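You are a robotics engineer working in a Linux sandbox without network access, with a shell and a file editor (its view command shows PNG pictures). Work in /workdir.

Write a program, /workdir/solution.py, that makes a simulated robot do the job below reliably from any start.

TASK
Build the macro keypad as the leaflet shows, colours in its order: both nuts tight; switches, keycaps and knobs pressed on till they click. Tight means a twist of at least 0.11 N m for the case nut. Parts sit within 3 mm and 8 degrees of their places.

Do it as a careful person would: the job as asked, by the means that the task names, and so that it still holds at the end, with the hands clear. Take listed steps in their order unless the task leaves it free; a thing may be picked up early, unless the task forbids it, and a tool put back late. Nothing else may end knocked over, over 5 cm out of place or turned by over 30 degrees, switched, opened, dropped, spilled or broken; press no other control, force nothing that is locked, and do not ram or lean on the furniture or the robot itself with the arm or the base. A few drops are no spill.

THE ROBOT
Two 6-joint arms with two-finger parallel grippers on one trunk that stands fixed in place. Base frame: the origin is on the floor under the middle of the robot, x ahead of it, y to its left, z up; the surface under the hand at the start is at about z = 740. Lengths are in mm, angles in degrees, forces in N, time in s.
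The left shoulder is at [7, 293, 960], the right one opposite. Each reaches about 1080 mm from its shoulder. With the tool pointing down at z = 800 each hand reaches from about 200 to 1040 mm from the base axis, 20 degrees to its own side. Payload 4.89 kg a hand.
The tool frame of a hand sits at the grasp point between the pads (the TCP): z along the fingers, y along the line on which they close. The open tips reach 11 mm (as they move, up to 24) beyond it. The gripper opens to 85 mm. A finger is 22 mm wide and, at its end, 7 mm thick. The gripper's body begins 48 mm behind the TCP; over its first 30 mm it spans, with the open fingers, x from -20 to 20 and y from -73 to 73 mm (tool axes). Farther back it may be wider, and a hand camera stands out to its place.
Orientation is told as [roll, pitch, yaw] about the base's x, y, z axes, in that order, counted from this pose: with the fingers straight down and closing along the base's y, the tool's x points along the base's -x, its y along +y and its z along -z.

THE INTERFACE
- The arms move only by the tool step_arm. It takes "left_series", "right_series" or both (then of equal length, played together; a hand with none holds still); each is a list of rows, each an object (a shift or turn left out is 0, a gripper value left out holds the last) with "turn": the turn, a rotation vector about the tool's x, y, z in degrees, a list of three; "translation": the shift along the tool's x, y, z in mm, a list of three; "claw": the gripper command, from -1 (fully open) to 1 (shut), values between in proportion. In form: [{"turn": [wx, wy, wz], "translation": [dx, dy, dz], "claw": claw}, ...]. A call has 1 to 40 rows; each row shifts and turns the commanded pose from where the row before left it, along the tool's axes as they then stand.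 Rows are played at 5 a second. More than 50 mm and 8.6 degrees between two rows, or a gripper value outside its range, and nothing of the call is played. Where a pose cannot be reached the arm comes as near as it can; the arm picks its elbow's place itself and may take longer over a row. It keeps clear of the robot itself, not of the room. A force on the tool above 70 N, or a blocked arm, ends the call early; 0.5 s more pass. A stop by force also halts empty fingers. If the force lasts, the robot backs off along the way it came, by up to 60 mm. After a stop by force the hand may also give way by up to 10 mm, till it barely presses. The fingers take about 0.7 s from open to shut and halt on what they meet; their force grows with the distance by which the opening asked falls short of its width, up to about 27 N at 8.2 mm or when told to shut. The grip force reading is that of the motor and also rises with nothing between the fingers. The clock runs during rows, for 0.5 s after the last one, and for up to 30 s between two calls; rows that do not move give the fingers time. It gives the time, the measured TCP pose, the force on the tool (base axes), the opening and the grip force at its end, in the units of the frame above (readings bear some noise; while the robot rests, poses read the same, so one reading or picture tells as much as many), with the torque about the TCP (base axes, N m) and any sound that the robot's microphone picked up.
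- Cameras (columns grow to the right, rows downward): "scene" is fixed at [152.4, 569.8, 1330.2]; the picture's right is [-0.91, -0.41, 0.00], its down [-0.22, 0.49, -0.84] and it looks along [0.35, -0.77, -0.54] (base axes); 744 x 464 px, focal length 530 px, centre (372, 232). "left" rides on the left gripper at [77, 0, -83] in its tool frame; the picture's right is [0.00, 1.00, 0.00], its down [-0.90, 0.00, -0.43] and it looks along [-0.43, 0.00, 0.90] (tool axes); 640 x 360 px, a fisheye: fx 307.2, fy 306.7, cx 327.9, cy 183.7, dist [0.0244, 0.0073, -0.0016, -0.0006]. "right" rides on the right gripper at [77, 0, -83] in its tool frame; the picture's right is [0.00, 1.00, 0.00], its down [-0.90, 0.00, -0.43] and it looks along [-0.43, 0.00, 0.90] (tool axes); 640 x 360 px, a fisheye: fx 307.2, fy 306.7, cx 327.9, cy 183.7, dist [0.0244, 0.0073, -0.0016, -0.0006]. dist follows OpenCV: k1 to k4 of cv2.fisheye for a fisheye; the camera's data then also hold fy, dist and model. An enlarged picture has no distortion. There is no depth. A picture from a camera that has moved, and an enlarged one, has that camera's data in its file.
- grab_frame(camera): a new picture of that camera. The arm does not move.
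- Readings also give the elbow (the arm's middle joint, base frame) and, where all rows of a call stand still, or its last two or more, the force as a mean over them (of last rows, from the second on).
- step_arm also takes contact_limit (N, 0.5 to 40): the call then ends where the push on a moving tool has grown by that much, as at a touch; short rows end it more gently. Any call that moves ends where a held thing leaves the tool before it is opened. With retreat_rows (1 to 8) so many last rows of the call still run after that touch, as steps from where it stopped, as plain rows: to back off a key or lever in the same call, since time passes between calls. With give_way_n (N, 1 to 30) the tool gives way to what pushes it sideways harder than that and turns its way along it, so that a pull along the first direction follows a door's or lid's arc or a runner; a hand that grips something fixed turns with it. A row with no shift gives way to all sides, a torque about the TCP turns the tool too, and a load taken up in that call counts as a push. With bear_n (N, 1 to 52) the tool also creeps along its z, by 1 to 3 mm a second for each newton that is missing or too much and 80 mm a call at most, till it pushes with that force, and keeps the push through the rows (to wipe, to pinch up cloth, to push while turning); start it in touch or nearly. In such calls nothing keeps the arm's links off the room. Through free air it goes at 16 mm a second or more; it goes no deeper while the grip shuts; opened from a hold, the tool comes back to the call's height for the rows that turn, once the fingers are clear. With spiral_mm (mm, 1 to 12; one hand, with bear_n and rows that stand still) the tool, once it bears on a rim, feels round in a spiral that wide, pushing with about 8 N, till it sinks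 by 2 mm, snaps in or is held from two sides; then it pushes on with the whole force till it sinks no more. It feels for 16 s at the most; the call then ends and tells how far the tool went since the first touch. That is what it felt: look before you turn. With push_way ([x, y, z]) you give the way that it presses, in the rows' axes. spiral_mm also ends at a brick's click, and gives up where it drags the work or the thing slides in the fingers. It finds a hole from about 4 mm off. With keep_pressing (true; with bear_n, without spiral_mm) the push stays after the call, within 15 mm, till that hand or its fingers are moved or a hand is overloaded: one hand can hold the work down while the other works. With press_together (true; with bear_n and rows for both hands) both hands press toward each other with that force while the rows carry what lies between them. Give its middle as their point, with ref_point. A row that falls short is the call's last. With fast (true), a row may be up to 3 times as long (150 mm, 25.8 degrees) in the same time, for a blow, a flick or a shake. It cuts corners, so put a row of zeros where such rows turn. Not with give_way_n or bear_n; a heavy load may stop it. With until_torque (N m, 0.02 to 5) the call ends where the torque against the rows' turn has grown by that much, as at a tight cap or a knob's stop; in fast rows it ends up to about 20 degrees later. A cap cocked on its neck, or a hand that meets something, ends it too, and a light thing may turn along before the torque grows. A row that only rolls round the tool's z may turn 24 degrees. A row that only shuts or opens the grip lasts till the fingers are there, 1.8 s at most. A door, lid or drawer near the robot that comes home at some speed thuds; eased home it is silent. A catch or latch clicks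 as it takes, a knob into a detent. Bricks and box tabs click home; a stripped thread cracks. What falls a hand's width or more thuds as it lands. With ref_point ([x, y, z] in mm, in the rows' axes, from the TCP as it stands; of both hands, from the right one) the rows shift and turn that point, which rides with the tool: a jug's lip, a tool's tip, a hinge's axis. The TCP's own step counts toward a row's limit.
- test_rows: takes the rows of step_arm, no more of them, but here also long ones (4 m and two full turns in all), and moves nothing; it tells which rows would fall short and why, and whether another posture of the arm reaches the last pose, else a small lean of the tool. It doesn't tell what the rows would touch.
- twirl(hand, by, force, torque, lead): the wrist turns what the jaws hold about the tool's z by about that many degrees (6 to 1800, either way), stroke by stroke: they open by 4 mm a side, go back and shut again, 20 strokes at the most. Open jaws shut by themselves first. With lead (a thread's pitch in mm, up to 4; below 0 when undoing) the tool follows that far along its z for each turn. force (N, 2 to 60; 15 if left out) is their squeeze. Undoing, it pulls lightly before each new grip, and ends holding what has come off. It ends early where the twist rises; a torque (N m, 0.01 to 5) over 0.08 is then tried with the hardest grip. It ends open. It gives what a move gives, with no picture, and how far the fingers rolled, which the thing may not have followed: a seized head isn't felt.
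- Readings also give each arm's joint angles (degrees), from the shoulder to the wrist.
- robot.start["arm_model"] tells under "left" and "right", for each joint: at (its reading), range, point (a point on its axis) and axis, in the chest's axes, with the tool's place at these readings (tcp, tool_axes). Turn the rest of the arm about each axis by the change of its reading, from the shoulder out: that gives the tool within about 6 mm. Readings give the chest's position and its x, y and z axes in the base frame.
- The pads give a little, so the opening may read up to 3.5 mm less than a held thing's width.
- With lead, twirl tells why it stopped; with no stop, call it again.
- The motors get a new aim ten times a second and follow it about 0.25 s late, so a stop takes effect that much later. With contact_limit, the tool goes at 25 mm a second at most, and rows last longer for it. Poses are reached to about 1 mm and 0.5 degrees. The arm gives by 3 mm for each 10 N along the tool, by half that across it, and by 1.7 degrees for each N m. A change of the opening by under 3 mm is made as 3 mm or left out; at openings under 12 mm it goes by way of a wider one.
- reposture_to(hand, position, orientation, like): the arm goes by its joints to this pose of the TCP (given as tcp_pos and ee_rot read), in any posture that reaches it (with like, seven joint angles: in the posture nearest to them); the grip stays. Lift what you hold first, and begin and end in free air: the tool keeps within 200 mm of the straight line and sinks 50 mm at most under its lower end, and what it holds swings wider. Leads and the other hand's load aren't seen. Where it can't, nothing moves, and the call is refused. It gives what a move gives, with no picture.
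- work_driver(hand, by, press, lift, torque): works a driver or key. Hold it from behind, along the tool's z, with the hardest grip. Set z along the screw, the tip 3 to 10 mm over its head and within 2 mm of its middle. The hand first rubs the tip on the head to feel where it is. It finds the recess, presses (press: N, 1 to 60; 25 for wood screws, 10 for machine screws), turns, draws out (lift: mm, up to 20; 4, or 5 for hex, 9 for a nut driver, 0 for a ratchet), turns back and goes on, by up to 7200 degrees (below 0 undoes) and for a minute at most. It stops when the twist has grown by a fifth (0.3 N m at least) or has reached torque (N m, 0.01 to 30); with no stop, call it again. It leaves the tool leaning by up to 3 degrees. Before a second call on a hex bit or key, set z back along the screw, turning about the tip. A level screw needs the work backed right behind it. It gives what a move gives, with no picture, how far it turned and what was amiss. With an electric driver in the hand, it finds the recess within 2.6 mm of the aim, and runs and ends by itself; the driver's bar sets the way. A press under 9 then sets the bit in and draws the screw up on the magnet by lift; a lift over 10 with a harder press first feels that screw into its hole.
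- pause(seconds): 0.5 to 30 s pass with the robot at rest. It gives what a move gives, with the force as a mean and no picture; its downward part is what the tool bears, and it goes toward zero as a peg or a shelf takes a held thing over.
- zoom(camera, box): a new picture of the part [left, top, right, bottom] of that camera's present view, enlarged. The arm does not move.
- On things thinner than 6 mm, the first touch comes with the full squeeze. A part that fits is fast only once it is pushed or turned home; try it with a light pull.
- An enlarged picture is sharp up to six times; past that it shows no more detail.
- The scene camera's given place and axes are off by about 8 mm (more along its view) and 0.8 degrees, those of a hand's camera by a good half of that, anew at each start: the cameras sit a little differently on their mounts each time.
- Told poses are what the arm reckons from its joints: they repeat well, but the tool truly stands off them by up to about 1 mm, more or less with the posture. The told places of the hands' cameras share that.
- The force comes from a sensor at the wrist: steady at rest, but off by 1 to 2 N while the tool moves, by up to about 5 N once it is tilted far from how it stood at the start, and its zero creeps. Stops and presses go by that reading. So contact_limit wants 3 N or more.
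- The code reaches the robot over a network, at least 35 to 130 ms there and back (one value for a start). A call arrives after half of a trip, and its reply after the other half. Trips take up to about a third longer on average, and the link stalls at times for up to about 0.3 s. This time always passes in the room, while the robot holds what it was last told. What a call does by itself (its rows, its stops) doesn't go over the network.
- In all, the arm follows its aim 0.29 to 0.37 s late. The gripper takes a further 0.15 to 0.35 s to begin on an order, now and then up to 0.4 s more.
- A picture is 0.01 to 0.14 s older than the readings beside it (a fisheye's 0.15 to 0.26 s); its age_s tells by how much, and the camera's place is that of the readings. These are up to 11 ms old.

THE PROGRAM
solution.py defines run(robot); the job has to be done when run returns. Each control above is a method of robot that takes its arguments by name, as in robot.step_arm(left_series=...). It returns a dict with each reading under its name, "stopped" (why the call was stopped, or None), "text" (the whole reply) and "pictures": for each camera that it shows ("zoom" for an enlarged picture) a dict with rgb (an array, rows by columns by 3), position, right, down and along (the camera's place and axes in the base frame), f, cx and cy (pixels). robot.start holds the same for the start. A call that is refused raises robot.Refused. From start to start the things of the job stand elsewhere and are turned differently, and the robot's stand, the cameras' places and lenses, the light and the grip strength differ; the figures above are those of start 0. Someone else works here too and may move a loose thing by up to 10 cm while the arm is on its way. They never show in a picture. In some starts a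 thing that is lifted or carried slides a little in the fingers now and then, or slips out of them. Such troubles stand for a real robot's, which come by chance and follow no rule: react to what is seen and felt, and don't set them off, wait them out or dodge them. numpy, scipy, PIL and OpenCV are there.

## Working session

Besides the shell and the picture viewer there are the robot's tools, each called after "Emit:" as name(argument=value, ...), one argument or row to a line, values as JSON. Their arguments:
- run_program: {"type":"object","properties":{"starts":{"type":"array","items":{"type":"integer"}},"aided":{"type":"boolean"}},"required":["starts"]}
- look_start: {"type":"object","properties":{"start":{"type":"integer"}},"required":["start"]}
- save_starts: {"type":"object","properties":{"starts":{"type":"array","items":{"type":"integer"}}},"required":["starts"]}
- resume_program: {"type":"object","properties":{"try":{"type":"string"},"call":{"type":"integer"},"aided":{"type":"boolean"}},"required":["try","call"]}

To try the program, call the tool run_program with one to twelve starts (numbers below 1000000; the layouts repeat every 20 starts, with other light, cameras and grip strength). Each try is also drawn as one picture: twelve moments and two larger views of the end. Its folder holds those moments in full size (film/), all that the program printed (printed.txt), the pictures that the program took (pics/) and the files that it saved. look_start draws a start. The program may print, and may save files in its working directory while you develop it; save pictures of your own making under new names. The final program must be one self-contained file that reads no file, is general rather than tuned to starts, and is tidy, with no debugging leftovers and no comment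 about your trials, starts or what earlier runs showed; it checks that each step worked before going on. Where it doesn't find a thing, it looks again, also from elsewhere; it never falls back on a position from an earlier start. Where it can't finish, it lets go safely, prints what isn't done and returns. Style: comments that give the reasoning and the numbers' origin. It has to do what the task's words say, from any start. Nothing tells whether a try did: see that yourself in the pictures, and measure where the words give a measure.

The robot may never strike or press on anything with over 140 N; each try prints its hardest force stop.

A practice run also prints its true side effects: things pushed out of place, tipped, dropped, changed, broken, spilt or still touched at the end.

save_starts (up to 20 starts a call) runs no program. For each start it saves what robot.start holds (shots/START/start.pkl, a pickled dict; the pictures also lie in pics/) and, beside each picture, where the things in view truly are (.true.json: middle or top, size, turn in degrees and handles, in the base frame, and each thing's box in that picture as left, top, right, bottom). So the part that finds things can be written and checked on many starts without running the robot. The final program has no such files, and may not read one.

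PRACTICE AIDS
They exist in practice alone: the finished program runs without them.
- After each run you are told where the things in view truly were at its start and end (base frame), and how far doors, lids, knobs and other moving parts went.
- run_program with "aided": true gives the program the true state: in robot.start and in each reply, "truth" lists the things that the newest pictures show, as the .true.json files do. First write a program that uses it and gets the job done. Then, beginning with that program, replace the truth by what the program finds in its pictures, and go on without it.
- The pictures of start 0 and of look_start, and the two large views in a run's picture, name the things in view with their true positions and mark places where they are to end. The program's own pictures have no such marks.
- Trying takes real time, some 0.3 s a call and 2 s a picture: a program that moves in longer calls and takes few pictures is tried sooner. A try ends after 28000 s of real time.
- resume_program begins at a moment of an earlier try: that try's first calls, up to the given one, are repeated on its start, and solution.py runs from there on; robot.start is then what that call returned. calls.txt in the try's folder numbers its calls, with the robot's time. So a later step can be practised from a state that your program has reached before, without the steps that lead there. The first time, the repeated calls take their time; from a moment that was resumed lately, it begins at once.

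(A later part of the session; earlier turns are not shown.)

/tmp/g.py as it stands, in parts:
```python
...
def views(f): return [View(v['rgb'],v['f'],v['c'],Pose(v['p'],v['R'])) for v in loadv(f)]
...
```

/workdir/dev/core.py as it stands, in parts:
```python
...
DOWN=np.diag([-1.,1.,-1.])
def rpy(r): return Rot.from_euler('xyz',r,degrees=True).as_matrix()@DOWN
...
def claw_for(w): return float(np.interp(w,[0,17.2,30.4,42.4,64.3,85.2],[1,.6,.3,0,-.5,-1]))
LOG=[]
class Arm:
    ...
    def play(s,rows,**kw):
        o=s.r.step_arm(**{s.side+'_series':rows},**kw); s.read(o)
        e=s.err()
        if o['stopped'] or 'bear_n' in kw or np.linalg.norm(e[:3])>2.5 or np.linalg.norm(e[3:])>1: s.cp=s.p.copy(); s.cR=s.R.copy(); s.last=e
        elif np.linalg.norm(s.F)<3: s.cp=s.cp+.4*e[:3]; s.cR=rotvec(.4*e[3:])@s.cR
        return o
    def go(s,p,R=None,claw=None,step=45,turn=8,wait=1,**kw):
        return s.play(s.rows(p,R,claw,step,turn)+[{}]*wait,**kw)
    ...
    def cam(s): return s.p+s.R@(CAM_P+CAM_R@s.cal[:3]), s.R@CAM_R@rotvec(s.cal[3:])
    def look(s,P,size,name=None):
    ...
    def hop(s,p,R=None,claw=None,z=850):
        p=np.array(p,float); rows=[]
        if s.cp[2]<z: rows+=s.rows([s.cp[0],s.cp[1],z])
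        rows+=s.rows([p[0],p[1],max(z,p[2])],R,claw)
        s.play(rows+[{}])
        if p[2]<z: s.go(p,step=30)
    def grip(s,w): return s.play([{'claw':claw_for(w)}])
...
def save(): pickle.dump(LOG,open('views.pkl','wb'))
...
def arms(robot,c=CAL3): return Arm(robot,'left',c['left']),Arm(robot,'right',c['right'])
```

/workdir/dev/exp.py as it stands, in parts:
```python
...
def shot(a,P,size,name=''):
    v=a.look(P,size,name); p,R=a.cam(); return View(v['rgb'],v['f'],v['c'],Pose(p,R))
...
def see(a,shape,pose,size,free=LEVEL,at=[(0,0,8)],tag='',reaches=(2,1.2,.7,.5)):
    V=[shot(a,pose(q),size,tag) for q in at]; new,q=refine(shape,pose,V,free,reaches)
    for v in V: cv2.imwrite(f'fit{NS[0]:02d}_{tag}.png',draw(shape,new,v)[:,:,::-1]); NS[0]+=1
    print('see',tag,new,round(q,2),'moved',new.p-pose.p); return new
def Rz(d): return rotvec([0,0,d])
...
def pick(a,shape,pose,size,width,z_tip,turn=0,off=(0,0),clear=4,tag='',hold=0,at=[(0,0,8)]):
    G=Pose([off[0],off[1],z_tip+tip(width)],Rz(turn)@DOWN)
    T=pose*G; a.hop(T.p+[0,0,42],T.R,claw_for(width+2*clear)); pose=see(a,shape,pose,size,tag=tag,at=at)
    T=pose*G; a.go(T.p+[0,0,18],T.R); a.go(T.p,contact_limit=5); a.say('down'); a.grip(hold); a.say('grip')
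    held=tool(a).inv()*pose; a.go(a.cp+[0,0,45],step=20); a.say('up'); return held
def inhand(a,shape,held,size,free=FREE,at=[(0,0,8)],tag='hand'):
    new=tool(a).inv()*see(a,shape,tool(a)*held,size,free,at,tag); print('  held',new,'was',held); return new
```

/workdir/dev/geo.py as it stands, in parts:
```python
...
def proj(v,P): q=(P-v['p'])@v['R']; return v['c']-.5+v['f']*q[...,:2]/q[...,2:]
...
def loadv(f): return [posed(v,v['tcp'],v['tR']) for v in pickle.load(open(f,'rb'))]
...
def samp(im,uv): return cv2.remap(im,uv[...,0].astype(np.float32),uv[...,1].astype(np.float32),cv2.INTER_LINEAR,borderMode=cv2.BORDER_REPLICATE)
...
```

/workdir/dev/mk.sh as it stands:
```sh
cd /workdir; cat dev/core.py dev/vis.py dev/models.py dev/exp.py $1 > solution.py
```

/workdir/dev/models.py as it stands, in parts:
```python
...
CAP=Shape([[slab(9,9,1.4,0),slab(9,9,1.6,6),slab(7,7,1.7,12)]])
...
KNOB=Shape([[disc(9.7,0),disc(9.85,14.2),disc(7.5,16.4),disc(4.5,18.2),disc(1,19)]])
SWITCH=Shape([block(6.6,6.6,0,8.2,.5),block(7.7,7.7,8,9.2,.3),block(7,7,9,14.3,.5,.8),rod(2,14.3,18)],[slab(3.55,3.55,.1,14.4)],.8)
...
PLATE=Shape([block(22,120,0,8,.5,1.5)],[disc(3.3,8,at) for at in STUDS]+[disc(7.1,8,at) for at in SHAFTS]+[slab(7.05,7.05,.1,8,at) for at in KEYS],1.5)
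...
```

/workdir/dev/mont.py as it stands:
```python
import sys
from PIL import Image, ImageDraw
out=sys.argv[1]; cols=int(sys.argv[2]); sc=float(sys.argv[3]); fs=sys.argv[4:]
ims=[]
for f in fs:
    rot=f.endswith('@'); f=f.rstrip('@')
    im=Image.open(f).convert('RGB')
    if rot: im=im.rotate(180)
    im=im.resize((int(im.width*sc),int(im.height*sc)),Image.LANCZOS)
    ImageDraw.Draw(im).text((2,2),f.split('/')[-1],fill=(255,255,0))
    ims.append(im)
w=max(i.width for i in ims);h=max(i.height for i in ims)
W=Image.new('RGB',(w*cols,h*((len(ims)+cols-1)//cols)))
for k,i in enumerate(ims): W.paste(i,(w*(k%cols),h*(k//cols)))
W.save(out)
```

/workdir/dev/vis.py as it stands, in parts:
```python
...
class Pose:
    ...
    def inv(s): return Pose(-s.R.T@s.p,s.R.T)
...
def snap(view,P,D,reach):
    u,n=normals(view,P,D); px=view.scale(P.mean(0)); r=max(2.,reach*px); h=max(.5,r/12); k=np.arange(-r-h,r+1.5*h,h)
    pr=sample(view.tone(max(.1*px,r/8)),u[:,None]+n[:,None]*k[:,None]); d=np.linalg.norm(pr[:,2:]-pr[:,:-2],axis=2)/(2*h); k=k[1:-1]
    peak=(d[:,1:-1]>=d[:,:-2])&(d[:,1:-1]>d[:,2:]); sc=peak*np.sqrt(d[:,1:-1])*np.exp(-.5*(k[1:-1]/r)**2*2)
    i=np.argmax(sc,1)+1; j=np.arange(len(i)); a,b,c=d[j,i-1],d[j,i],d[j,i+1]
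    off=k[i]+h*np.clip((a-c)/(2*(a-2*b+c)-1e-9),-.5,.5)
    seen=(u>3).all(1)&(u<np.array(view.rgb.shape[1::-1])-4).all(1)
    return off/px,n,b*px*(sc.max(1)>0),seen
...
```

Emit:
resume_program(
  try="014_start3",
  call=134,
)

```text
start 3: the program ran to its end; ended at 307 s after 6 calls; force stops 0; side effects: none; picture: runs/015_start3/film.png
truly, at the start (base frame, mm): brass weight middle [785.0, -10.0, 753.0], turned 176.0 degrees; battery pack middle [870.0, 227.0, 753.0], turned -111.0 degrees; circuit board middle [801.0, -47.0, 769.0], turned -90.0 degrees; switch plate middle [879.0, -47.0, 752.0], turned -90.0 degrees; case nut middle [874.0, -201.0, 756.0], turned -33.0 degrees; case nut middle [880.0, -363.0, 756.0], turned -99.0 degrees; keypad switch middle [711.0, 267.0, 757.0], turned 130.0 degrees; keypad switch middle [681.0, 117.0, 757.0], turned -10.0 degrees; keypad switch middle [715.0, 117.0, 757.0], turned 141.0 degrees; keypad switch middle [625.0, 244.0, 757.0], turned -26.0 degrees; keypad switch middle [585.0, 124.0, 749.0], turned 51.0 degrees; keypad switch middle [625.0, 175.0, 757.0], turned 151.0 degrees; red blank keycap middle [619.0, -109.0, 754.0], turned -23.0 degrees; orange blank keycap middle [466.0, -267.0, 746.0], turned -131.0 degrees; yellow blank keycap middle [651.0, -175.0, 754.0], turned 130.0 degrees; green blank keycap middle [625.0, -343.0, 754.0], turned -127.0 degrees
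truly, at the end (base frame, mm): circuit board middle [707.0, -47.0, 774.0], turned -90.0 degrees; switch plate middle [708.0, -47.0, 769.0], turned -90.0 degrees; case nut middle [715.0, -155.0, 781.0], turned -10.0 degrees; case nut middle [880.0, -363.0, 756.0], turned -99.0 degrees; keypad switch middle [711.0, 267.0, 757.0], turned 130.0 degrees; keypad switch middle [681.0, 117.0, 757.0], turned -10.0 degrees; keypad switch middle [715.0, 117.0, 757.0], turned 141.0 degrees; keypad switch middle [625.0, 244.0, 757.0], turned -26.0 degrees; keypad switch middle [585.0, 124.0, 749.0], turned 51.0 degrees; keypad switch middle [625.0, 175.0, 757.0], turned 151.0 degrees; red blank keycap middle [619.0, -109.0, 754.0], turned -23.0 degrees; orange blank keycap middle [466.0, -267.0, 746.0], turned -131.0 degrees; yellow blank keycap middle [651.0, -175.0, 754.0], turned 130.0 degrees; green blank keycap middle [625.0, -343.0, 754.0], turned -127.0 degrees; blue blank keycap middle [611.0, -298.0, 750.0], turned 97.0 degrees; white blank keycap middle [611.0, -182.0, 750.0], turned -93.0 degrees
twirl 196.1 [ 715.3 -153.9  809.9] [  0.5  -0.2 -79.3] F [ 0.1 -0.2 -1.6] T [0.02, 0.01, -0.01] w 27.6 0.0 
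['fingers rolled: 720.0', 'strokes: 5'] ['stopped', 'text', 'time_s', 'chest position', 'chest axes', 'fingers rolled', 'strokes', 'pictures']
([ 716.   -154.5   776.51] [ 0. -0.  0.], 0.6431201556829362)
twirl 258.7 [ 715.2 -154.1  808.5] [   0.3   -0.5 -139.5] F [ 0.4  0.9 -1.1] T [-0.13, 0.05, -0.01] w 27.6 0.0 
['fingers rolled: 960.0', 'strokes: 6'] ['stopped', 'text', 'time_s', 'chest position', 'chest axes', 'fingers rolled', 'strokes', 'pictures']
([ 716.   -154.5   774.93] [-0. -0. -0.], 0.6487507273754485)
twirl 306.6 [ 715.1 -154.   807.5] [ -0.6  -0.7 -58. ] F [ 0.2  0.8 -1.4] T [-0.12, 0.04, -0.01] w 27.6 0.1 the twist at the wrist rose to the torque asked for
['fingers rolled: 484.0', 'strokes: 5', 'stopped: the twist at the wrist rose to the torque asked for'] ['stopped', 'text', 'time_s', 'chest position', 'chest axes', 'fingers rolled', 'strokes', 'pictures']
([ 716.   -154.5   772.13] [ 0. -0.  0.], 0.5942952037904762)
```

```bash
cd /workdir
stat -c '%y %n' runs/009_start*/film.png runs/009_start*/pics/000_left.png 2>/dev/null | cut -c12-19,36- | sort | head -20 | tr '\n' ' '; tail -1 runs/015_start3/calls.txt
cat >> dev/exp.py <<'E'
def extra(o): return [l for l in o['text'].split('\n') if not l.startswith(('left','right','chest','time'))]
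E
cat > /tmp/x.py <<'E'
def run(robot):
    L,R=arms(robot); case=Pose([707.5,-46.7,748.2])
    R.go(R.cp+[0,0,60]); R.hop([600,-330,900],rpy([0,0,0]))
    SW=[([681,117,748.2],-10),([715,117,748.2],141-180),([625,175,748.2],151-180),([625,244,748.2],-26)]
    for k,((p,yaw),err) in enumerate(zip(SW,([0,0,0],[.9,0,0],[0,1.5,0],[1.8,1.8,0]))):
        held=pick(L,SWITCH,Pose(p,Rz(yaw)),45,14,9.8,turn=-90,tag='sw')
        held.p[1]=0; inhand(L,SWITCH,held,45); held.R=(Rz(-90)@DOWN).T
        goal=Pose([*KEYS[5-k],17]); T=case*goal*held.inv(); L.hop(T.p+[0,0,34],T.R)
        pl=see(L,PLATE,case*Pose([0,0,17]),110,at=[(0,KEYS[5-k][1]+35,8)],tag='plate',reaches=(1.2,.7,.5))
        T=pl*Pose([*KEYS[5-k],0])*held.inv(); L.go(T.p+err+[0,0,11],T.R); print('at',L.p-T.p)
        o=L.go(T.p+err+[0,0,-1],contact_limit=5,step=3); print('touch',L.p-T.p,L.F,extra(o))
        o=L.play([{}],bear_n=25,spiral_mm=3) if L.p[2]-T.p[2]>5 else L.play([{}]*5,bear_n=25); print('bear',o['time_s'],L.p-T.p,L.F,extra(o))
        o=L.grip(21); print('open',L.p-T.p,L.F,extra(o)); L.go(L.cp+[0,0,35])
        see(L,SWITCH,pl*Pose([*KEYS[5-k],0]),45,(1,1,1,0,0,1),tag='swin')
    save()
E
sh dev/mk.sh /tmp/x.py
```

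```text
00:00:00 runs/009_start0/film.png 00:00:00 runs/009_start0/pics/000_left.png 00:00:00 runs/009_start1/film.png 00:00:00 runs/009_start1/pics/000_left.png 00:00:00 runs/009_start2/film.png 00:00:00 runs/009_start2/pics/000_left.png 00:00:00 runs/009_start3/film.png 00:00:00 runs/009_start3/pics/000_left.png 00:00:00 runs/009_start4/film.png 00:00:00 runs/009_start4/pics/000_left.png 00:00:00 runs/009_start5/film.png 00:00:00 runs/009_start5/pics/000_left.png 00:00:00 runs/009_start6/film.png 00:00:00 runs/009_start6/pics/000_left.png 00:00:00 runs/009_start7/film.png 00:00:00 runs/009_start7/pics/000_left.png 00:00:00 runs/009_start8/film.png 00:00:00 runs/009_start8/pics/000_left.png 00:00:00 runs/009_start9/film.png 00:00:00 runs/009_start9/pics/000_left.png 140 306.7 s zoom
```

Emit:
resume_program(
  try="015_start3",
  call=140,
)

```text
start 3: the program ran to its end; ended at 400 s after 70 calls; force stops 0; side effects: none; picture: runs/016_start3/film.png
truly, at the start (base frame, mm): brass weight middle [785.0, -10.0, 753.0], turned 176.0 degrees; battery pack middle [870.0, 227.0, 753.0], turned -111.0 degrees; circuit board middle [801.0, -47.0, 769.0], turned -90.0 degrees; switch plate middle [879.0, -47.0, 752.0], turned -90.0 degrees; case nut middle [874.0, -201.0, 756.0], turned -33.0 degrees; case nut middle [880.0, -363.0, 756.0], turned -99.0 degrees; keypad switch middle [711.0, 267.0, 757.0], turned 130.0 degrees; keypad switch middle [681.0, 117.0, 757.0], turned -10.0 degrees; keypad switch middle [715.0, 117.0, 757.0], turned 141.0 degrees; keypad switch middle [625.0, 244.0, 757.0], turned -26.0 degrees; keypad switch middle [585.0, 124.0, 749.0], turned 51.0 degrees; keypad switch middle [625.0, 175.0, 757.0], turned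 151.0 degrees; red blank keycap middle [619.0, -109.0, 754.0], turned -23.0 degrees; orange blank keycap middle [466.0, -267.0, 746.0], turned -131.0 degrees; yellow blank keycap middle [651.0, -175.0, 754.0], turned 130.0 degrees; green blank keycap middle [625.0, -343.0, 754.0], turned -127.0 degrees
truly, at the end (base frame, mm): circuit board middle [707.0, -47.0, 774.0], turned -90.0 degrees; switch plate middle [708.0, -47.0, 769.0], turned -90.0 degrees; case nut middle [715.0, -154.0, 781.0], turned -10.0 degrees; case nut middle [880.0, -362.0, 756.0], turned -99.0 degrees; keypad switch middle [711.0, 267.0, 757.0], turned 130.0 degrees; keypad switch middle [708.0, -62.0, 774.0], turned 0.0 degrees; keypad switch middle [708.0, -43.0, 774.0], turned 180.0 degrees; keypad switch middle [708.0, -5.0, 774.0], turned 0.0 degrees; keypad switch middle [585.0, 124.0, 749.0], turned 51.0 degrees; keypad switch middle [708.0, -24.0, 774.0], turned 180.0 degrees; red blank keycap middle [619.0, -109.0, 754.0], turned -23.0 degrees; orange blank keycap middle [466.0, -267.0, 746.0], turned -131.0 degrees; yellow blank keycap middle [651.0, -175.0, 754.0], turned 130.0 degrees; green blank keycap middle [625.0, -343.0, 754.0], turned -127.0 degrees; blue blank keycap middle [611.0, -298.0, 750.0], turned 96.0 degrees; white blank keycap middle [611.0, -181.0, 750.0], turned -92.0 degrees

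see sw [625.16 175.03 748.2 ] [-28.3   0.   -0. ] 0.87 moved [ 0.16  0.03 -0.  ]
down 359.9 [625.3 174.8 782.3] [  -0.4    0.2 -118.5] F [ 0.7  0.3 -0.1] T [-0.03, 0.09, 0.01] w 20.7 0.0 
grip 361.2 [625.4 174.8 782.4] [  -0.3    0.2 -118.5] F [0.3 0.1 0.2] T [-0.01, 0.04, 0.01] w 14.0 37.6 
up 362.8 [624.9 174.9 827.4] [  -0.4    0.2 -118.5] F [ 0.9  0.9 -0.4] T [-0.12, 0.12, -0.01] w 14.0 37.8 
see hand [623.83 174.74 792.81] [-29.2   1.9  -0.5] 0.7 moved [-0.9  -0.35 -0.39]
  held [-0.77 -0.62 34.59] [ -90.7    1.5 -178.9] was [-0.03  0.   34.2 ] [-89.8   0.2 179.7]
see plate [707.84 -47.38 765.2 ] [-0.3 -0.  -0. ] 0.54 moved [ 0.34 -0.68  0.  ]
at [ 0.04  1.8  11.1 ]
touch [0.24 1.9  7.9 ] [0.8 0.5 0.7] ["stopped in row 4 (left hand): the force on the tool changed by as much as was asked; the commanded pose now lies on the row's line, as far along as the tool got"]
bear 373.7 [0.14 0.2  0.1 ] [0.9 0.1 2.6] ['the left tool went since the first touch: [0.0, -1.9, -7.8]', 'heard: snap', 'stopped in row 1 (left hand): it sank and bears again, or is held from two sides; the commanded pose is now the measured one']
open [ 0.14  0.2  -0.  ] [0.7 0.7 0.5] []
see swin [708.21 -23.67 767.25] [ 0. -0. -0.] 0.83 moved [0.25 0.86 2.05]
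see sw [625.27 244.05 748.2 ] [-25.6  -0.    0. ] 0.88 moved [0.27 0.05 0.  ]
down 383.0 [625.2 243.9 782.3] [  -0.2   -0.2 -115.5] F [0.8 0.8 0.6] T [-0.11, 0.09, 0.0] w 20.7 0.1 
grip 384.4 [625.2 243.9 782.3] [  -0.2   -0.2 -115.5] F [0.7 0.4 0.6] T [-0.05, 0.08, -0.01] w 14.0 37.8 
up 385.9 [625.3 243.9 827.7] [  -0.2   -0.2 -115.5] F [ 0.9  0.6 -0.4] T [-0.08, 0.13, -0.02] w 14.0 37.7 
see hand [623.99 243.52 793.06] [-26.5   3.7  -0.3] 0.73 moved [-1.27 -0.58 -0.54]
  held [-0.79 -0.89 34.65] [ -91.1    1.7 -177. ] was [ 0.29  0.   34.1 ] [-90.1  -0.2 179.8]
see plate [707.81 -47.32 765.2 ] [-0.3 -0.   0. ] 0.63 moved [ 0.31 -0.62  0.  ]
at [ 1.66  1.81 10.6 ]
touch [1.86 1.51 8.1 ] [0.7 0.8 0.6] ["stopped in row 4 (left hand): the force on the tool changed by as much as was asked; the commanded pose now lies on the row's line, as far along as the tool got"]
bear 397.2 [0.46 0.71 0.3 ] [ 0.7 -0.1  2.2] ['the left tool went since the first touch: [-1.5, -1.0, -7.9]', 'heard: snap', 'stopped in row 1 (left hand): it sank and bears again, or is held from two sides; the commanded pose is now the measured one']
open [ 0.26  0.51 -0.9 ] [ 0.   0.2 -0.4] []
see swin [708.48  -4.21 767.5 ] [-0.3 -0.   0. ] 0.83 moved [0.44 1.21 2.3 ]
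```

```bash
cd /workdir; d=$(ls -d runs/* | tail -1); grep -v "^down\|^up" $d/printed.txt | head -22 | cut -c1-330; tail -1 $d/calls.txt; python3 dev/mont.py /tmp/m.png 4 .5 $d/fit0[0-3]*.png $d/fit1[2-5]*.png
```

```text
see sw [681.16 117.   748.2 ] [-9.7  0.  -0. ] 0.87 moved [ 0.16  0.   -0.  ]
grip 319.6 [681.1 117.3 783.2] [ -0.1   0.  -99.9] F [0.7 0.2 0.7] T [-0.02, 0.08, 0.01] w 14.0 38.1 
see hand [679.6  116.44 791.95] [-11.2   5.6  -1.1] 0.73 moved [-1.49 -0.69 -0.45]
  held [-1.22 -1.35 35.46] [ -91.4    2.1 -174.8] was [-0.28  0.   35.  ] [-89.8   0.  179.9]
see plate [707.63 -47.46 765.2 ] [-0.2 -0.   0. ] 0.63 moved [ 0.13 -0.76  0.  ]
at [ 0.32 -0.07 10.7 ]
touch [0.42 0.03 1.6 ] [0.5 0.5 1.3] ["stopped in row 5 (left hand): the force on the tool changed by as much as was asked; the commanded pose now lies on the row's line, as far along as the tool got"]
bear 329.4 [0.52 0.13 0.3 ] [-5.6  4.8 23.1] ['heard: snap']
open [ 0.32  0.23 -0.9 ] [0.5 0.1 0.2] []
see swin [707.99 -61.86 766.94] [ 0.2 -0.   0. ] 0.84 moved [0.41 0.85 1.74]
see sw [715.21 116.87 748.2 ] [-39.1   0.    0. ] 0.88 moved [ 0.21 -0.13 -0.  ]
grip 340.5 [715.2 116.9 783.2] [  -0.2    0.1 -129.1] F [0.7 0.6 0.4] T [-0.09, 0.09, 0.01] w 14.0 37.8 
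see hand [714.23 117.18 792.66] [-40.    3.9   0.9] 0.72 moved [-1.27  0.01 -0.34]
  held [-0.87 -0.99 35.34] [ -91.     1.9 -176.6] was [-0.08  0.   35.  ] [-90.    0.1 179.8]
see plate [707.73 -47.25 765.2 ] [-0.3 -0.   0. ] 0.61 moved [ 0.23 -0.55  0.  ]
at [ 0.95  0.47 11.4 ]
touch [ 0.95 -0.23  1.6 ] [0.4 0.5 1.4] ["stopped in row 6 (left hand): the force on the tool changed by as much as was asked; the commanded pose now lies on the row's line, as far along as the tool got"]
bear 350.4 [ 0.75 -0.43  0.1 ] [-5.2  4.4 23.9] ['heard: snap']
open [ 0.65 -0.33 -0.9 ] [0.9 0.6 0.2] []
see swin [708.25 -42.76 767.61] [-0.2 -0.   0. ] 0.83 moved [0.5  0.69 2.41]
see sw [625.16 175.03 748.2 ] [-28.3   0.   -0. ] 0.87 moved [ 0.16  0.03 -0.  ]
grip 361.2 [625.4 174.8 782.4] [  -0.3    0.2 -118.5] F [0.3 0.1 0.2] T [-0.01, 0.04, 0.01] w 14.0 37.6 
210 400.4 s zoom
```

View /tmp/m.png

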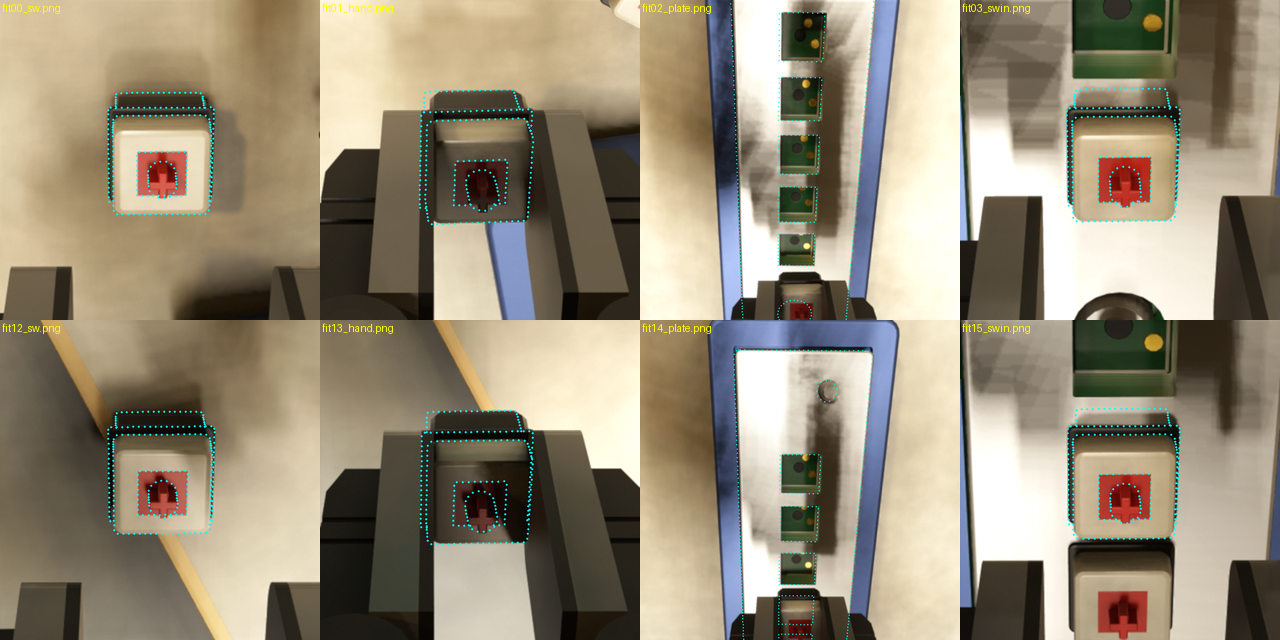

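```bash
cd /workdir
cat > /tmp/x.py <<'E'
def run(robot):
    L,R=arms(robot); case=Pose([707.7,-46.9,748.2],Rz(-.2))
    L.hop([560,300,950],rpy([0,0,0]))
    SW=[([651,-175,748.2],130-90),([619,-109,748.2],-23),([625,-343,748.2],-127+90)]
    for k,((p,yaw),err) in enumerate(zip(SW,([0,0,0],[1.,0,0],[1.6,-1.6,0]))):
        held=pick(R,CAP,Pose(p,Rz(yaw)),45,18,1.5,turn=90,off=(0,-2),tag='cap')
        held.p[1]=0; inhand(R,CAP,held,45); held.R=(Rz(90)@DOWN).T
        goal=Pose([*KEYS[2+k],17+14.3]); T=case*goal*held.inv(); R.hop(T.p+[0,0,30],T.R)
        pl=see(R,PLATE,case*Pose([0,0,17]),110,at=[(0,KEYS[2+k][1]-35,8)],tag='plate',reaches=(1.2,.7,.5))
        T=pl*Pose([*KEYS[2+k],14.3])*held.inv(); R.go(T.p+err+[0,0,7],T.R); print('at',R.p-T.p)
        o=R.go(T.p+err+[0,0,-4],contact_limit=5,step=3); print('touch',R.p-T.p,R.F,o['stopped'] is None,extra(o)[:-1])
        o=R.play([{}],bear_n=25,spiral_mm=3) if k>0 else R.play([{}]*5,bear_n=25); print('bear',o['time_s'],R.p-T.p,R.F,extra(o))
        o=R.grip(25); print('open',R.p-T.p,R.F,extra(o)); R.go(R.cp+[0,0,35])
        see(R,CAP,pl*Pose([*KEYS[2+k],14.3]),45,(0,0,1,0,0,1),tag='capin')
    for k,(p,err) in enumerate((([775,-300.4,748.2],[0,0,0]),([752,-217,748.2],[1.2,0,0]))):
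        if k==1:
            R.hop([752,-217,830],rpy([0,0,0])); v=shot(R,p,90); m=(v.rgb.max(2)<45); m[400:]=0; uv=np.argwhere(m).mean(0)[::-1]; d=v.cam.R@np.r_[(uv-v.c)/v.f,1]; p=v.cam.p+d*(757-v.cam.p[2])/d[2]; p[2]=748.2
        held=pick(R,KNOB,Pose(p),45,20,4,turn=90,tag='knob')
        held.p[1]=0; inhand(R,KNOB,held,45); held.R=(Rz(90)@DOWN).T
        T=pl*Pose([*SHAFTS[k],19])*held.inv(); R.hop(T.p+err+[0,0,20],T.R); R.go(T.p+err+[0,0,3])
        o=R.go(T.p+err+[0,0,-13],contact_limit=5,step=3); print('touch',R.p-T.p,R.F,o['stopped'] is None,extra(o)[:-1])
        o=R.play([{}],bear_n=25,spiral_mm=3) if k>0 else R.play([{}]*5,bear_n=25); print('bear',o['time_s'],R.p-T.p,R.F,extra(o))
        o=R.grip(27); print('open',R.p-T.p,R.F,extra(o)); R.go(R.cp+[0,0,40])
        see(R,KNOB,pl*Pose([*SHAFTS[k],10]),45,(0,0,1,0,0,0),tag='knobin')
    R.hop([600,-200,950],rpy([0,0,90])); R.go([600,-190,900],Rz(90)@rpy([0,-50,0])); L.hop([600,30,870],rpy([0,0,-90]))
    for w in (0,22,60): L.grip(w); R.look([600,30,890],190,'prof'); LOG[-1].update(Lp=L.p,LR=L.R,Lw=L.w)
    save()
E
sh dev/mk.sh /tmp/x.py
```

```text
(no output)
```

Emit:
resume_program(
  try="016_start3",
  call=210,
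)

```text
start 3: the program ran to its end; ended at 556 s after 96 calls; force stops 0; side effects: none; picture: runs/017_start3/film.png
truly, at the start (base frame, mm): brass weight middle [785.0, -10.0, 753.0], turned 176.0 degrees; battery pack middle [870.0, 227.0, 753.0], turned -111.0 degrees; circuit board middle [801.0, -47.0, 769.0], turned -90.0 degrees; switch plate middle [879.0, -47.0, 752.0], turned -90.0 degrees; case nut middle [874.0, -201.0, 756.0], turned -33.0 degrees; case nut middle [880.0, -363.0, 756.0], turned -99.0 degrees; keypad switch middle [711.0, 267.0, 757.0], turned 130.0 degrees; keypad switch middle [681.0, 117.0, 757.0], turned -10.0 degrees; keypad switch middle [715.0, 117.0, 757.0], turned 141.0 degrees; keypad switch middle [625.0, 244.0, 757.0], turned -26.0 degrees; keypad switch middle [585.0, 124.0, 749.0], turned 51.0 degrees; keypad switch middle [625.0, 175.0, 757.0], turned 151.0 degrees; red blank keycap middle [619.0, -109.0, 754.0], turned -23.0 degrees; orange blank keycap middle [466.0, -267.0, 746.0], turned -131.0 degrees; yellow blank keycap middle [651.0, -175.0, 754.0], turned 130.0 degrees; green blank keycap middle [625.0, -343.0, 754.0], turned -127.0 degrees
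truly, at the end (base frame, mm): circuit board middle [709.0, -47.0, 774.0], turned -91.0 degrees; switch plate middle [709.0, -48.0, 769.0], turned -90.0 degrees; case nut middle [716.0, -155.0, 781.0], turned -10.0 degrees; case nut middle [882.0, -362.0, 756.0], turned -99.0 degrees; keypad switch middle [713.0, 268.0, 757.0], turned 130.0 degrees; keypad switch middle [709.0, -63.0, 774.0], turned 0.0 degrees; keypad switch middle [709.0, -44.0, 774.0], turned 180.0 degrees; keypad switch middle [710.0, -6.0, 774.0], turned 0.0 degrees; keypad switch middle [585.0, 124.0, 749.0], turned 51.0 degrees; keypad switch middle [709.0, -25.0, 774.0], turned 180.0 degrees; red blank keycap middle [709.0, -25.0, 786.0], turned 0.0 degrees; orange blank keycap middle [466.0, -267.0, 746.0], turned -131.0 degrees; yellow blank keycap middle [651.0, -175.0, 754.0], turned 130.0 degrees; green blank keycap middle [709.0, -44.0, 787.0], turned -91.0 degrees; blue blank keycap middle [611.0, -299.0, 750.0], turned 90.0 degrees; white blank keycap middle [611.0, -180.0, 750.0], turned -90.0 degrees
24.1 -344.8  818.2] [ 0.  -0.2 53.1] F [ 0.7  1.5 -0.8] T [-0.21, 0.09, -0.03] w 17.7 38.1 
see hand [ 626.33 -342.11  789.99] [-37.1  -0.1  -1.5] 0.72 moved [ 1.17  1.28 -2.31]
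  held [-3.39 -0.17 28.22] [  89.8   -1.4 -179.1] was [-1.68  0.   25.91] [  90.1   -0.2 -180. ]
see plate [707.77 -47.41 765.2 ] [-0.4  0.   0. ] 0.51 moved [ 0.07 -0.51 -0.  ]
at [ 1.21 -1.61  6.49]
touch [ 0.61 -0.81  2.29] [-2.4  1.4  0.1] False []
bear 487.1 [1.41 0.49 1.59] [-1.7  3.6  7.3] ['the right tool went since the first touch: [0.6, 1.2, -0.8]']
open [1.41 0.39 1.69] [ 0.6  2.1 -1.1] []
see capin [707.8  -43.61 780.92] [12.2  0.   0. ] 0.54 moved [ 0.   -0.    1.42]
see knob [ 775.96 -299.8   748.2 ] [-6.3  0.   0. ] 0.85 moved [ 0.96  0.6  -0.  ]
down 496.8 [ 776.  -299.5  776.4] [ 0.2 -0.1 83.9] F [ 0.1  1.1 -1.1] T [-0.16, 0.01, 0.0] w 28.1 0.1 
grip 498.2 [ 776.  -299.5  776.3] [ 0.2 -0.1 83.9] F [ 0.3  1.3 -1.1] T [-0.18, 0.04, 0.0] w 19.6 38.0 
up 499.7 [ 776.1 -299.6  821.3] [ 0.2 -0.1 83.9] F [ 1.   1.8 -1.4] T [-0.25, 0.14, -0.02] w 19.6 37.8 
see hand [ 776.3  -299.22  792.83] [-4.7 -1.2  2. ] 0.87 moved [ 0.33  0.67 -0.37]
  held [-0.35 -0.26 28.47] [  91.3    2.  -178.9] was [ 0.35  0.   28.1 ] [  89.8   -0.1 -179.8]
touch [ 0.39  0.16 -8.7 ] [0.9 1.1 0. ] False []
bear 508.1 [  0.59   0.46 -13.4 ] [-4.8  1.4 18.4] ['heard: snap']
open [  0.49   0.56 -13.4 ] [ 0.3  1.1 -0.9] []
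see knobin [707.41 -93.41 774.56] [-0.4  0.   0. ] 0.55 moved [ 0.    0.   -0.64]
see knob [ 736.81 -212.91  748.2 ] [ 4. -0.  0.] 0.84 moved [-1.99 -0.2  -0.  ]
down 523.7 [ 736.5 -212.9  776.4] [ 0.   0.1 94.1] F [ 0.7  1.9 -0.8] T [-0.28, 0.09, -0.01] w 26.5 0.0 
grip 525.3 [ 736.5 -212.9  776.3] [ 0.   0.1 94.1] F [ 0.9  1.7 -0.8] T [-0.24, 0.12, -0.01] w 19.6 37.8 
up 526.8 [ 736.7 -212.8  821.5] [ 0.   0.1 94.1] F [ 0.9  1.  -1.6] T [-0.14, 0.13, -0.02] w 19.6 37.7 
see hand [ 736.8  -212.04  791.92] [ 7.4 -0.7 -2.7] 0.86 moved [ 0.1   0.79 -1.48]
  held [-0.8  -0.16 29.57] [  93.3   -2.7 -179.5] was [-0.02  0.   28.1 ] [  89.9    0.1 -180. ]
touch [ 1.13 -0.07 -0.2 ] [ 0.8  1.9 -1.5] False []
bear 540.7 [  0.53   0.13 -10.  ] [ 0.2  0.6 -2.5] ['the right tool went since the first touch: [-0.4, 0.2, -1.3]', 'heard: snap', 'stopped in row 1 (right hand): it sank and bears again, or is held from two sides; the commanded pose is now the measured one']
open [ 0.83  0.33 -9.5 ] [ 1.1  0.7 -1. ] []
see knobin [ 707.17 -124.41  774.02] [-0.4  0.   0. ] 0.52 moved [ 0.    0.   -1.18]
```

```bash
cd /workdir; d=$(ls -d runs/* | tail -1); grep -v "^down\|^up" $d/printed.txt | head -27 | cut -c1-230; tail -1 $d/calls.txt; python3 dev/mont.py /tmp/m.png 4 .5 $d/fit0[1-3]*.png $d/fit1[0137]*.png $(ls $d/pics/*zoom.png | tail -2| head -1)
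```

```text
see cap [ 651.36 -173.96  748.2 ] [39.6 -0.   0. ] 0.84 moved [ 0.36  1.04 -0.  ]
grip 413.7 [ 653.1 -175.7  784. ] [ -0.2   0.1 129.5] F [ 0.4  2.  -0.4] T [-0.27, 0.06, -0.01] w 0.0 30.8 
see hand [ 653.97 -176.34  794.48] [ 33.6 -19.8 -23.1] 0.53 moved [ 2.58 -2.76  1.28]
  held [ 1.27 -0.24 34.53] [  88.7  -29.9 -178.4] was [-2.51  0.   35.79] [ 90.1   0.1 179.8]
see plate [707.95 -47.06 765.2 ] [-0.3 -0.   0. ] 0.65 moved [ 0.25 -0.16  0.  ]
at [-0.45  0.37  6.91]
touch [-0.25  0.07 -3.39] [ 0.9  2.4 -0.3] True []
bear 423.4 [-0.05  0.37 -8.29] [-5.3  0.5 23.9] []
open [-0.25  0.17 -7.59] [ 0.8  1.5 -0.2] []
see capin [708.16  -5.16 779.03] [-8.6 -0.   0. ] 0.58 moved [-0.    0.   -0.47]
see cap [ 619.42 -108.03  748.2 ] [-23.   0.  -0.] 0.82 moved [0.42 0.97 0.  ]
grip 434.9 [ 619.  -110.2  774.3] [ 0.1  0.  66.9] F [ 0.1  1.2 -0.4] T [-0.18, 0.01, 0.0] w 17.7 37.9 
see hand [ 620.56 -105.67  789.42] [-23.6  -1.9   0.4] 0.68 moved [ 1.15  2.32 -3.38]
  held [-4.75 -0.15 29.48] [  89.5    1.1 -178.3] was [-2.16  0.   26.1 ] [  90.1   -0.  -179.9]
see plate [707.86 -46.84 765.2 ] [-0.2 -0.   0. ] 0.69 moved [ 0.16  0.06 -0.  ]
at [0.86 0.15 7.1 ]
touch [0.76 0.75 1.9 ] [ 0.2  1.3 -0.7] False []
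bear 450.4 [-0.24 -0.45  0.7 ] [-0.4  1.3  0.2] ['the right tool went since the first touch: [-0.9, -1.0, -1.0]', 'heard: snap', 'stopped in row 1 (right hand): it sank and bears again, or is held from two sides; the commanded pos
open [-0.24 -0.35  0.6 ] [ 0.   1.2 -1.5] []
see capin [707.95 -23.99 778.42] [1.6 0.  0. ] 0.68 moved [ 0.   -0.   -1.08]
see cap [ 625.09 -343.44  748.2 ] [-36.8   0.   -0. ] 0.84 moved [ 0.09 -0.44  0.  ]
grip 461.6 [ 624.1 -344.9  774.1] [ 0.  -0.2 53.1] F [ 0.5  2.5 -1.1] T [-0.35, 0.07, 0.0] w 17.7 37.5 
see hand [ 626.33 -342.11  789.99] [-37.1  -0.1  -1.5] 0.72 moved [ 1.17  1.28 -2.31]
  held [-3.39 -0.17 28.22] [  89.8   -1.4 -179.1] was [-1.68  0.   25.91] [  90.1   -0.2 -180. ]
see plate [707.77 -47.41 765.2 ] [-0.4  0.   0. ] 0.51 moved [ 0.07 -0.51 -0.  ]
at [ 1.21 -1.61  6.49]
touch [ 0.61 -0.81  2.29] [-2.4  1.4  0.1] False []
306 555.6 s zoom
```

View /tmp/m.png

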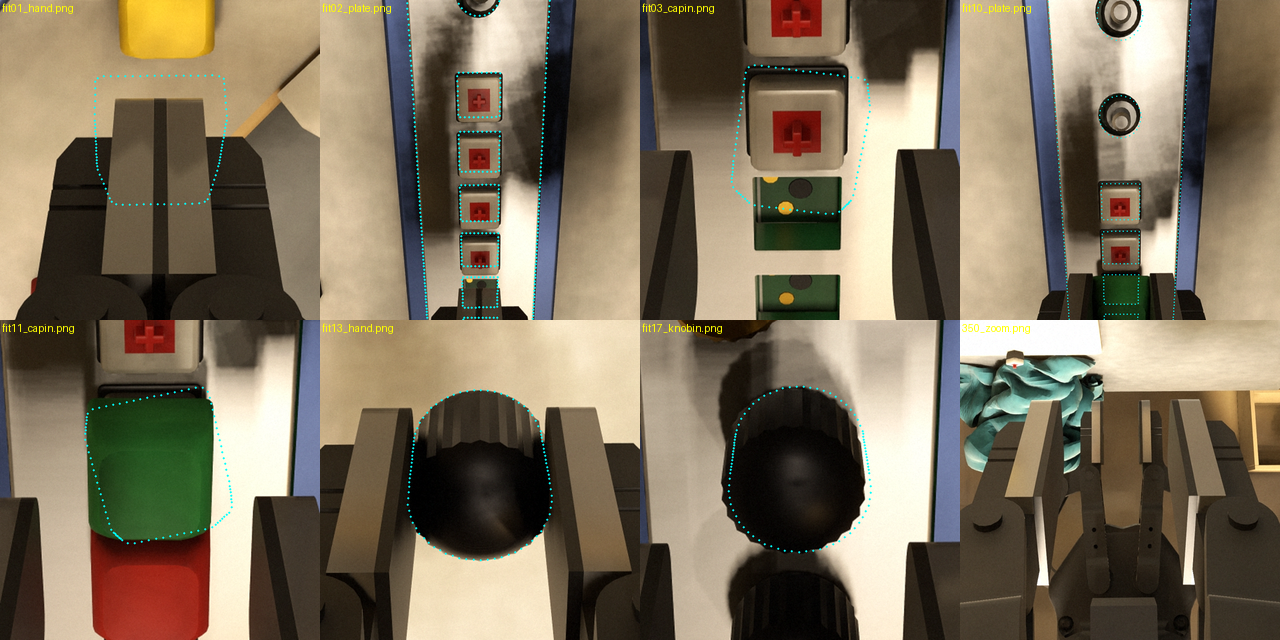

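```bash
cd /workdir
cat > /tmp/x.py <<'E'
def run(robot):
    L,R=arms(robot); R.grip(85); R.go([600,-230,930],Rz(90)@rpy([0,-55,0]))
    for w,yaw in ((0,-90),(24,-90),(62,-90),(24,0)): L.go([600,30,850],rpy([0,0,yaw]),claw_for(w),wait=5); R.look([600,30,915],290,'prof'); LOG[-1].update(Lp=L.p,LR=L.R,Lw=L.w)
    save()
E
sh dev/mk.sh /tmp/x.py
```

```text
(no output)
```

Emit:
resume_program(
  try="017_start3",
  call=306,
)

```text
start 3: the program ran to its end; ended at 570 s after 10 calls; force stops 0; side effects: none; picture: runs/018_start3/film.png
truly, at the start (base frame, mm): brass weight middle [785.0, -10.0, 753.0], turned 176.0 degrees; battery pack middle [870.0, 227.0, 753.0], turned -111.0 degrees; circuit board middle [801.0, -47.0, 769.0], turned -90.0 degrees; switch plate middle [879.0, -47.0, 752.0], turned -90.0 degrees; case nut middle [874.0, -201.0, 756.0], turned -33.0 degrees; case nut middle [880.0, -363.0, 756.0], turned -99.0 degrees; keypad switch middle [711.0, 267.0, 757.0], turned 130.0 degrees; keypad switch middle [681.0, 117.0, 757.0], turned -10.0 degrees; keypad switch middle [715.0, 117.0, 757.0], turned 141.0 degrees; keypad switch middle [625.0, 244.0, 757.0], turned -26.0 degrees; keypad switch middle [585.0, 124.0, 749.0], turned 51.0 degrees; keypad switch middle [625.0, 175.0, 757.0], turned 151.0 degrees; red blank keycap middle [619.0, -109.0, 754.0], turned -23.0 degrees; orange blank keycap middle [466.0, -267.0, 746.0], turned -131.0 degrees; yellow blank keycap middle [651.0, -175.0, 754.0], turned 130.0 degrees; green blank keycap middle [625.0, -343.0, 754.0], turned -127.0 degrees
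truly, at the end (base frame, mm): circuit board middle [709.0, -47.0, 774.0], turned -91.0 degrees; switch plate middle [709.0, -48.0, 769.0], turned -90.0 degrees; case nut middle [716.0, -155.0, 781.0], turned -10.0 degrees; case nut middle [882.0, -362.0, 756.0], turned -99.0 degrees; keypad switch middle [713.0, 268.0, 757.0], turned 130.0 degrees; keypad switch middle [709.0, -63.0, 774.0], turned 0.0 degrees; keypad switch middle [709.0, -44.0, 774.0], turned 180.0 degrees; keypad switch middle [710.0, -6.0, 774.0], turned 0.0 degrees; keypad switch middle [585.0, 124.0, 749.0], turned 51.0 degrees; keypad switch middle [709.0, -25.0, 774.0], turned 180.0 degrees; red blank keycap middle [709.0, -25.0, 786.0], turned 0.0 degrees; orange blank keycap middle [466.0, -267.0, 746.0], turned -131.0 degrees; yellow blank keycap middle [651.0, -175.0, 754.0], turned 130.0 degrees; green blank keycap middle [709.0, -44.0, 787.0], turned -91.0 degrees; blue blank keycap middle [611.0, -299.0, 750.0], turned 90.0 degrees; white blank keycap middle [611.0, -180.0, 750.0], turned -90.0 degrees
```

```bash
cd /workdir; python3 - <<'E'
import sys; sys.path.insert(0,'dev')
from geo import *
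V=loadv('runs/018_start3/views.pkl'); T=[]
for k,v in enumerate(V):
    s=4; a,z=np.meshgrid(np.arange(-75*s,75*s)/s if k<3 else np.arange(-45*s,105*s)/s,np.arange(-130*s,30*s)/s)
    P=np.stack([0*a,a,z] if k<3 else [a,0*a,z],-1)@v['LR'].T+v['Lp']
    im=(255*(samp(v['rgb'],proj(v,P))/255.)**.55).astype(np.uint8)
    for q in range(-130,110,10):
        x=int((q-a[0,0])*s); y=int((q+130)*s); c=(0,255,255) if q%50==0 else (0,120,120)
        if 0<=x<600: im[::3,x]=c
        if 0<=y<640: im[y,::3]=c
    T.append(im)
cv2.imwrite('/tmp/m.png',np.vstack([np.hstack(T[:2]),np.hstack(T[2:])])[:,:,::-1])
E
```

```text
(no output)
```

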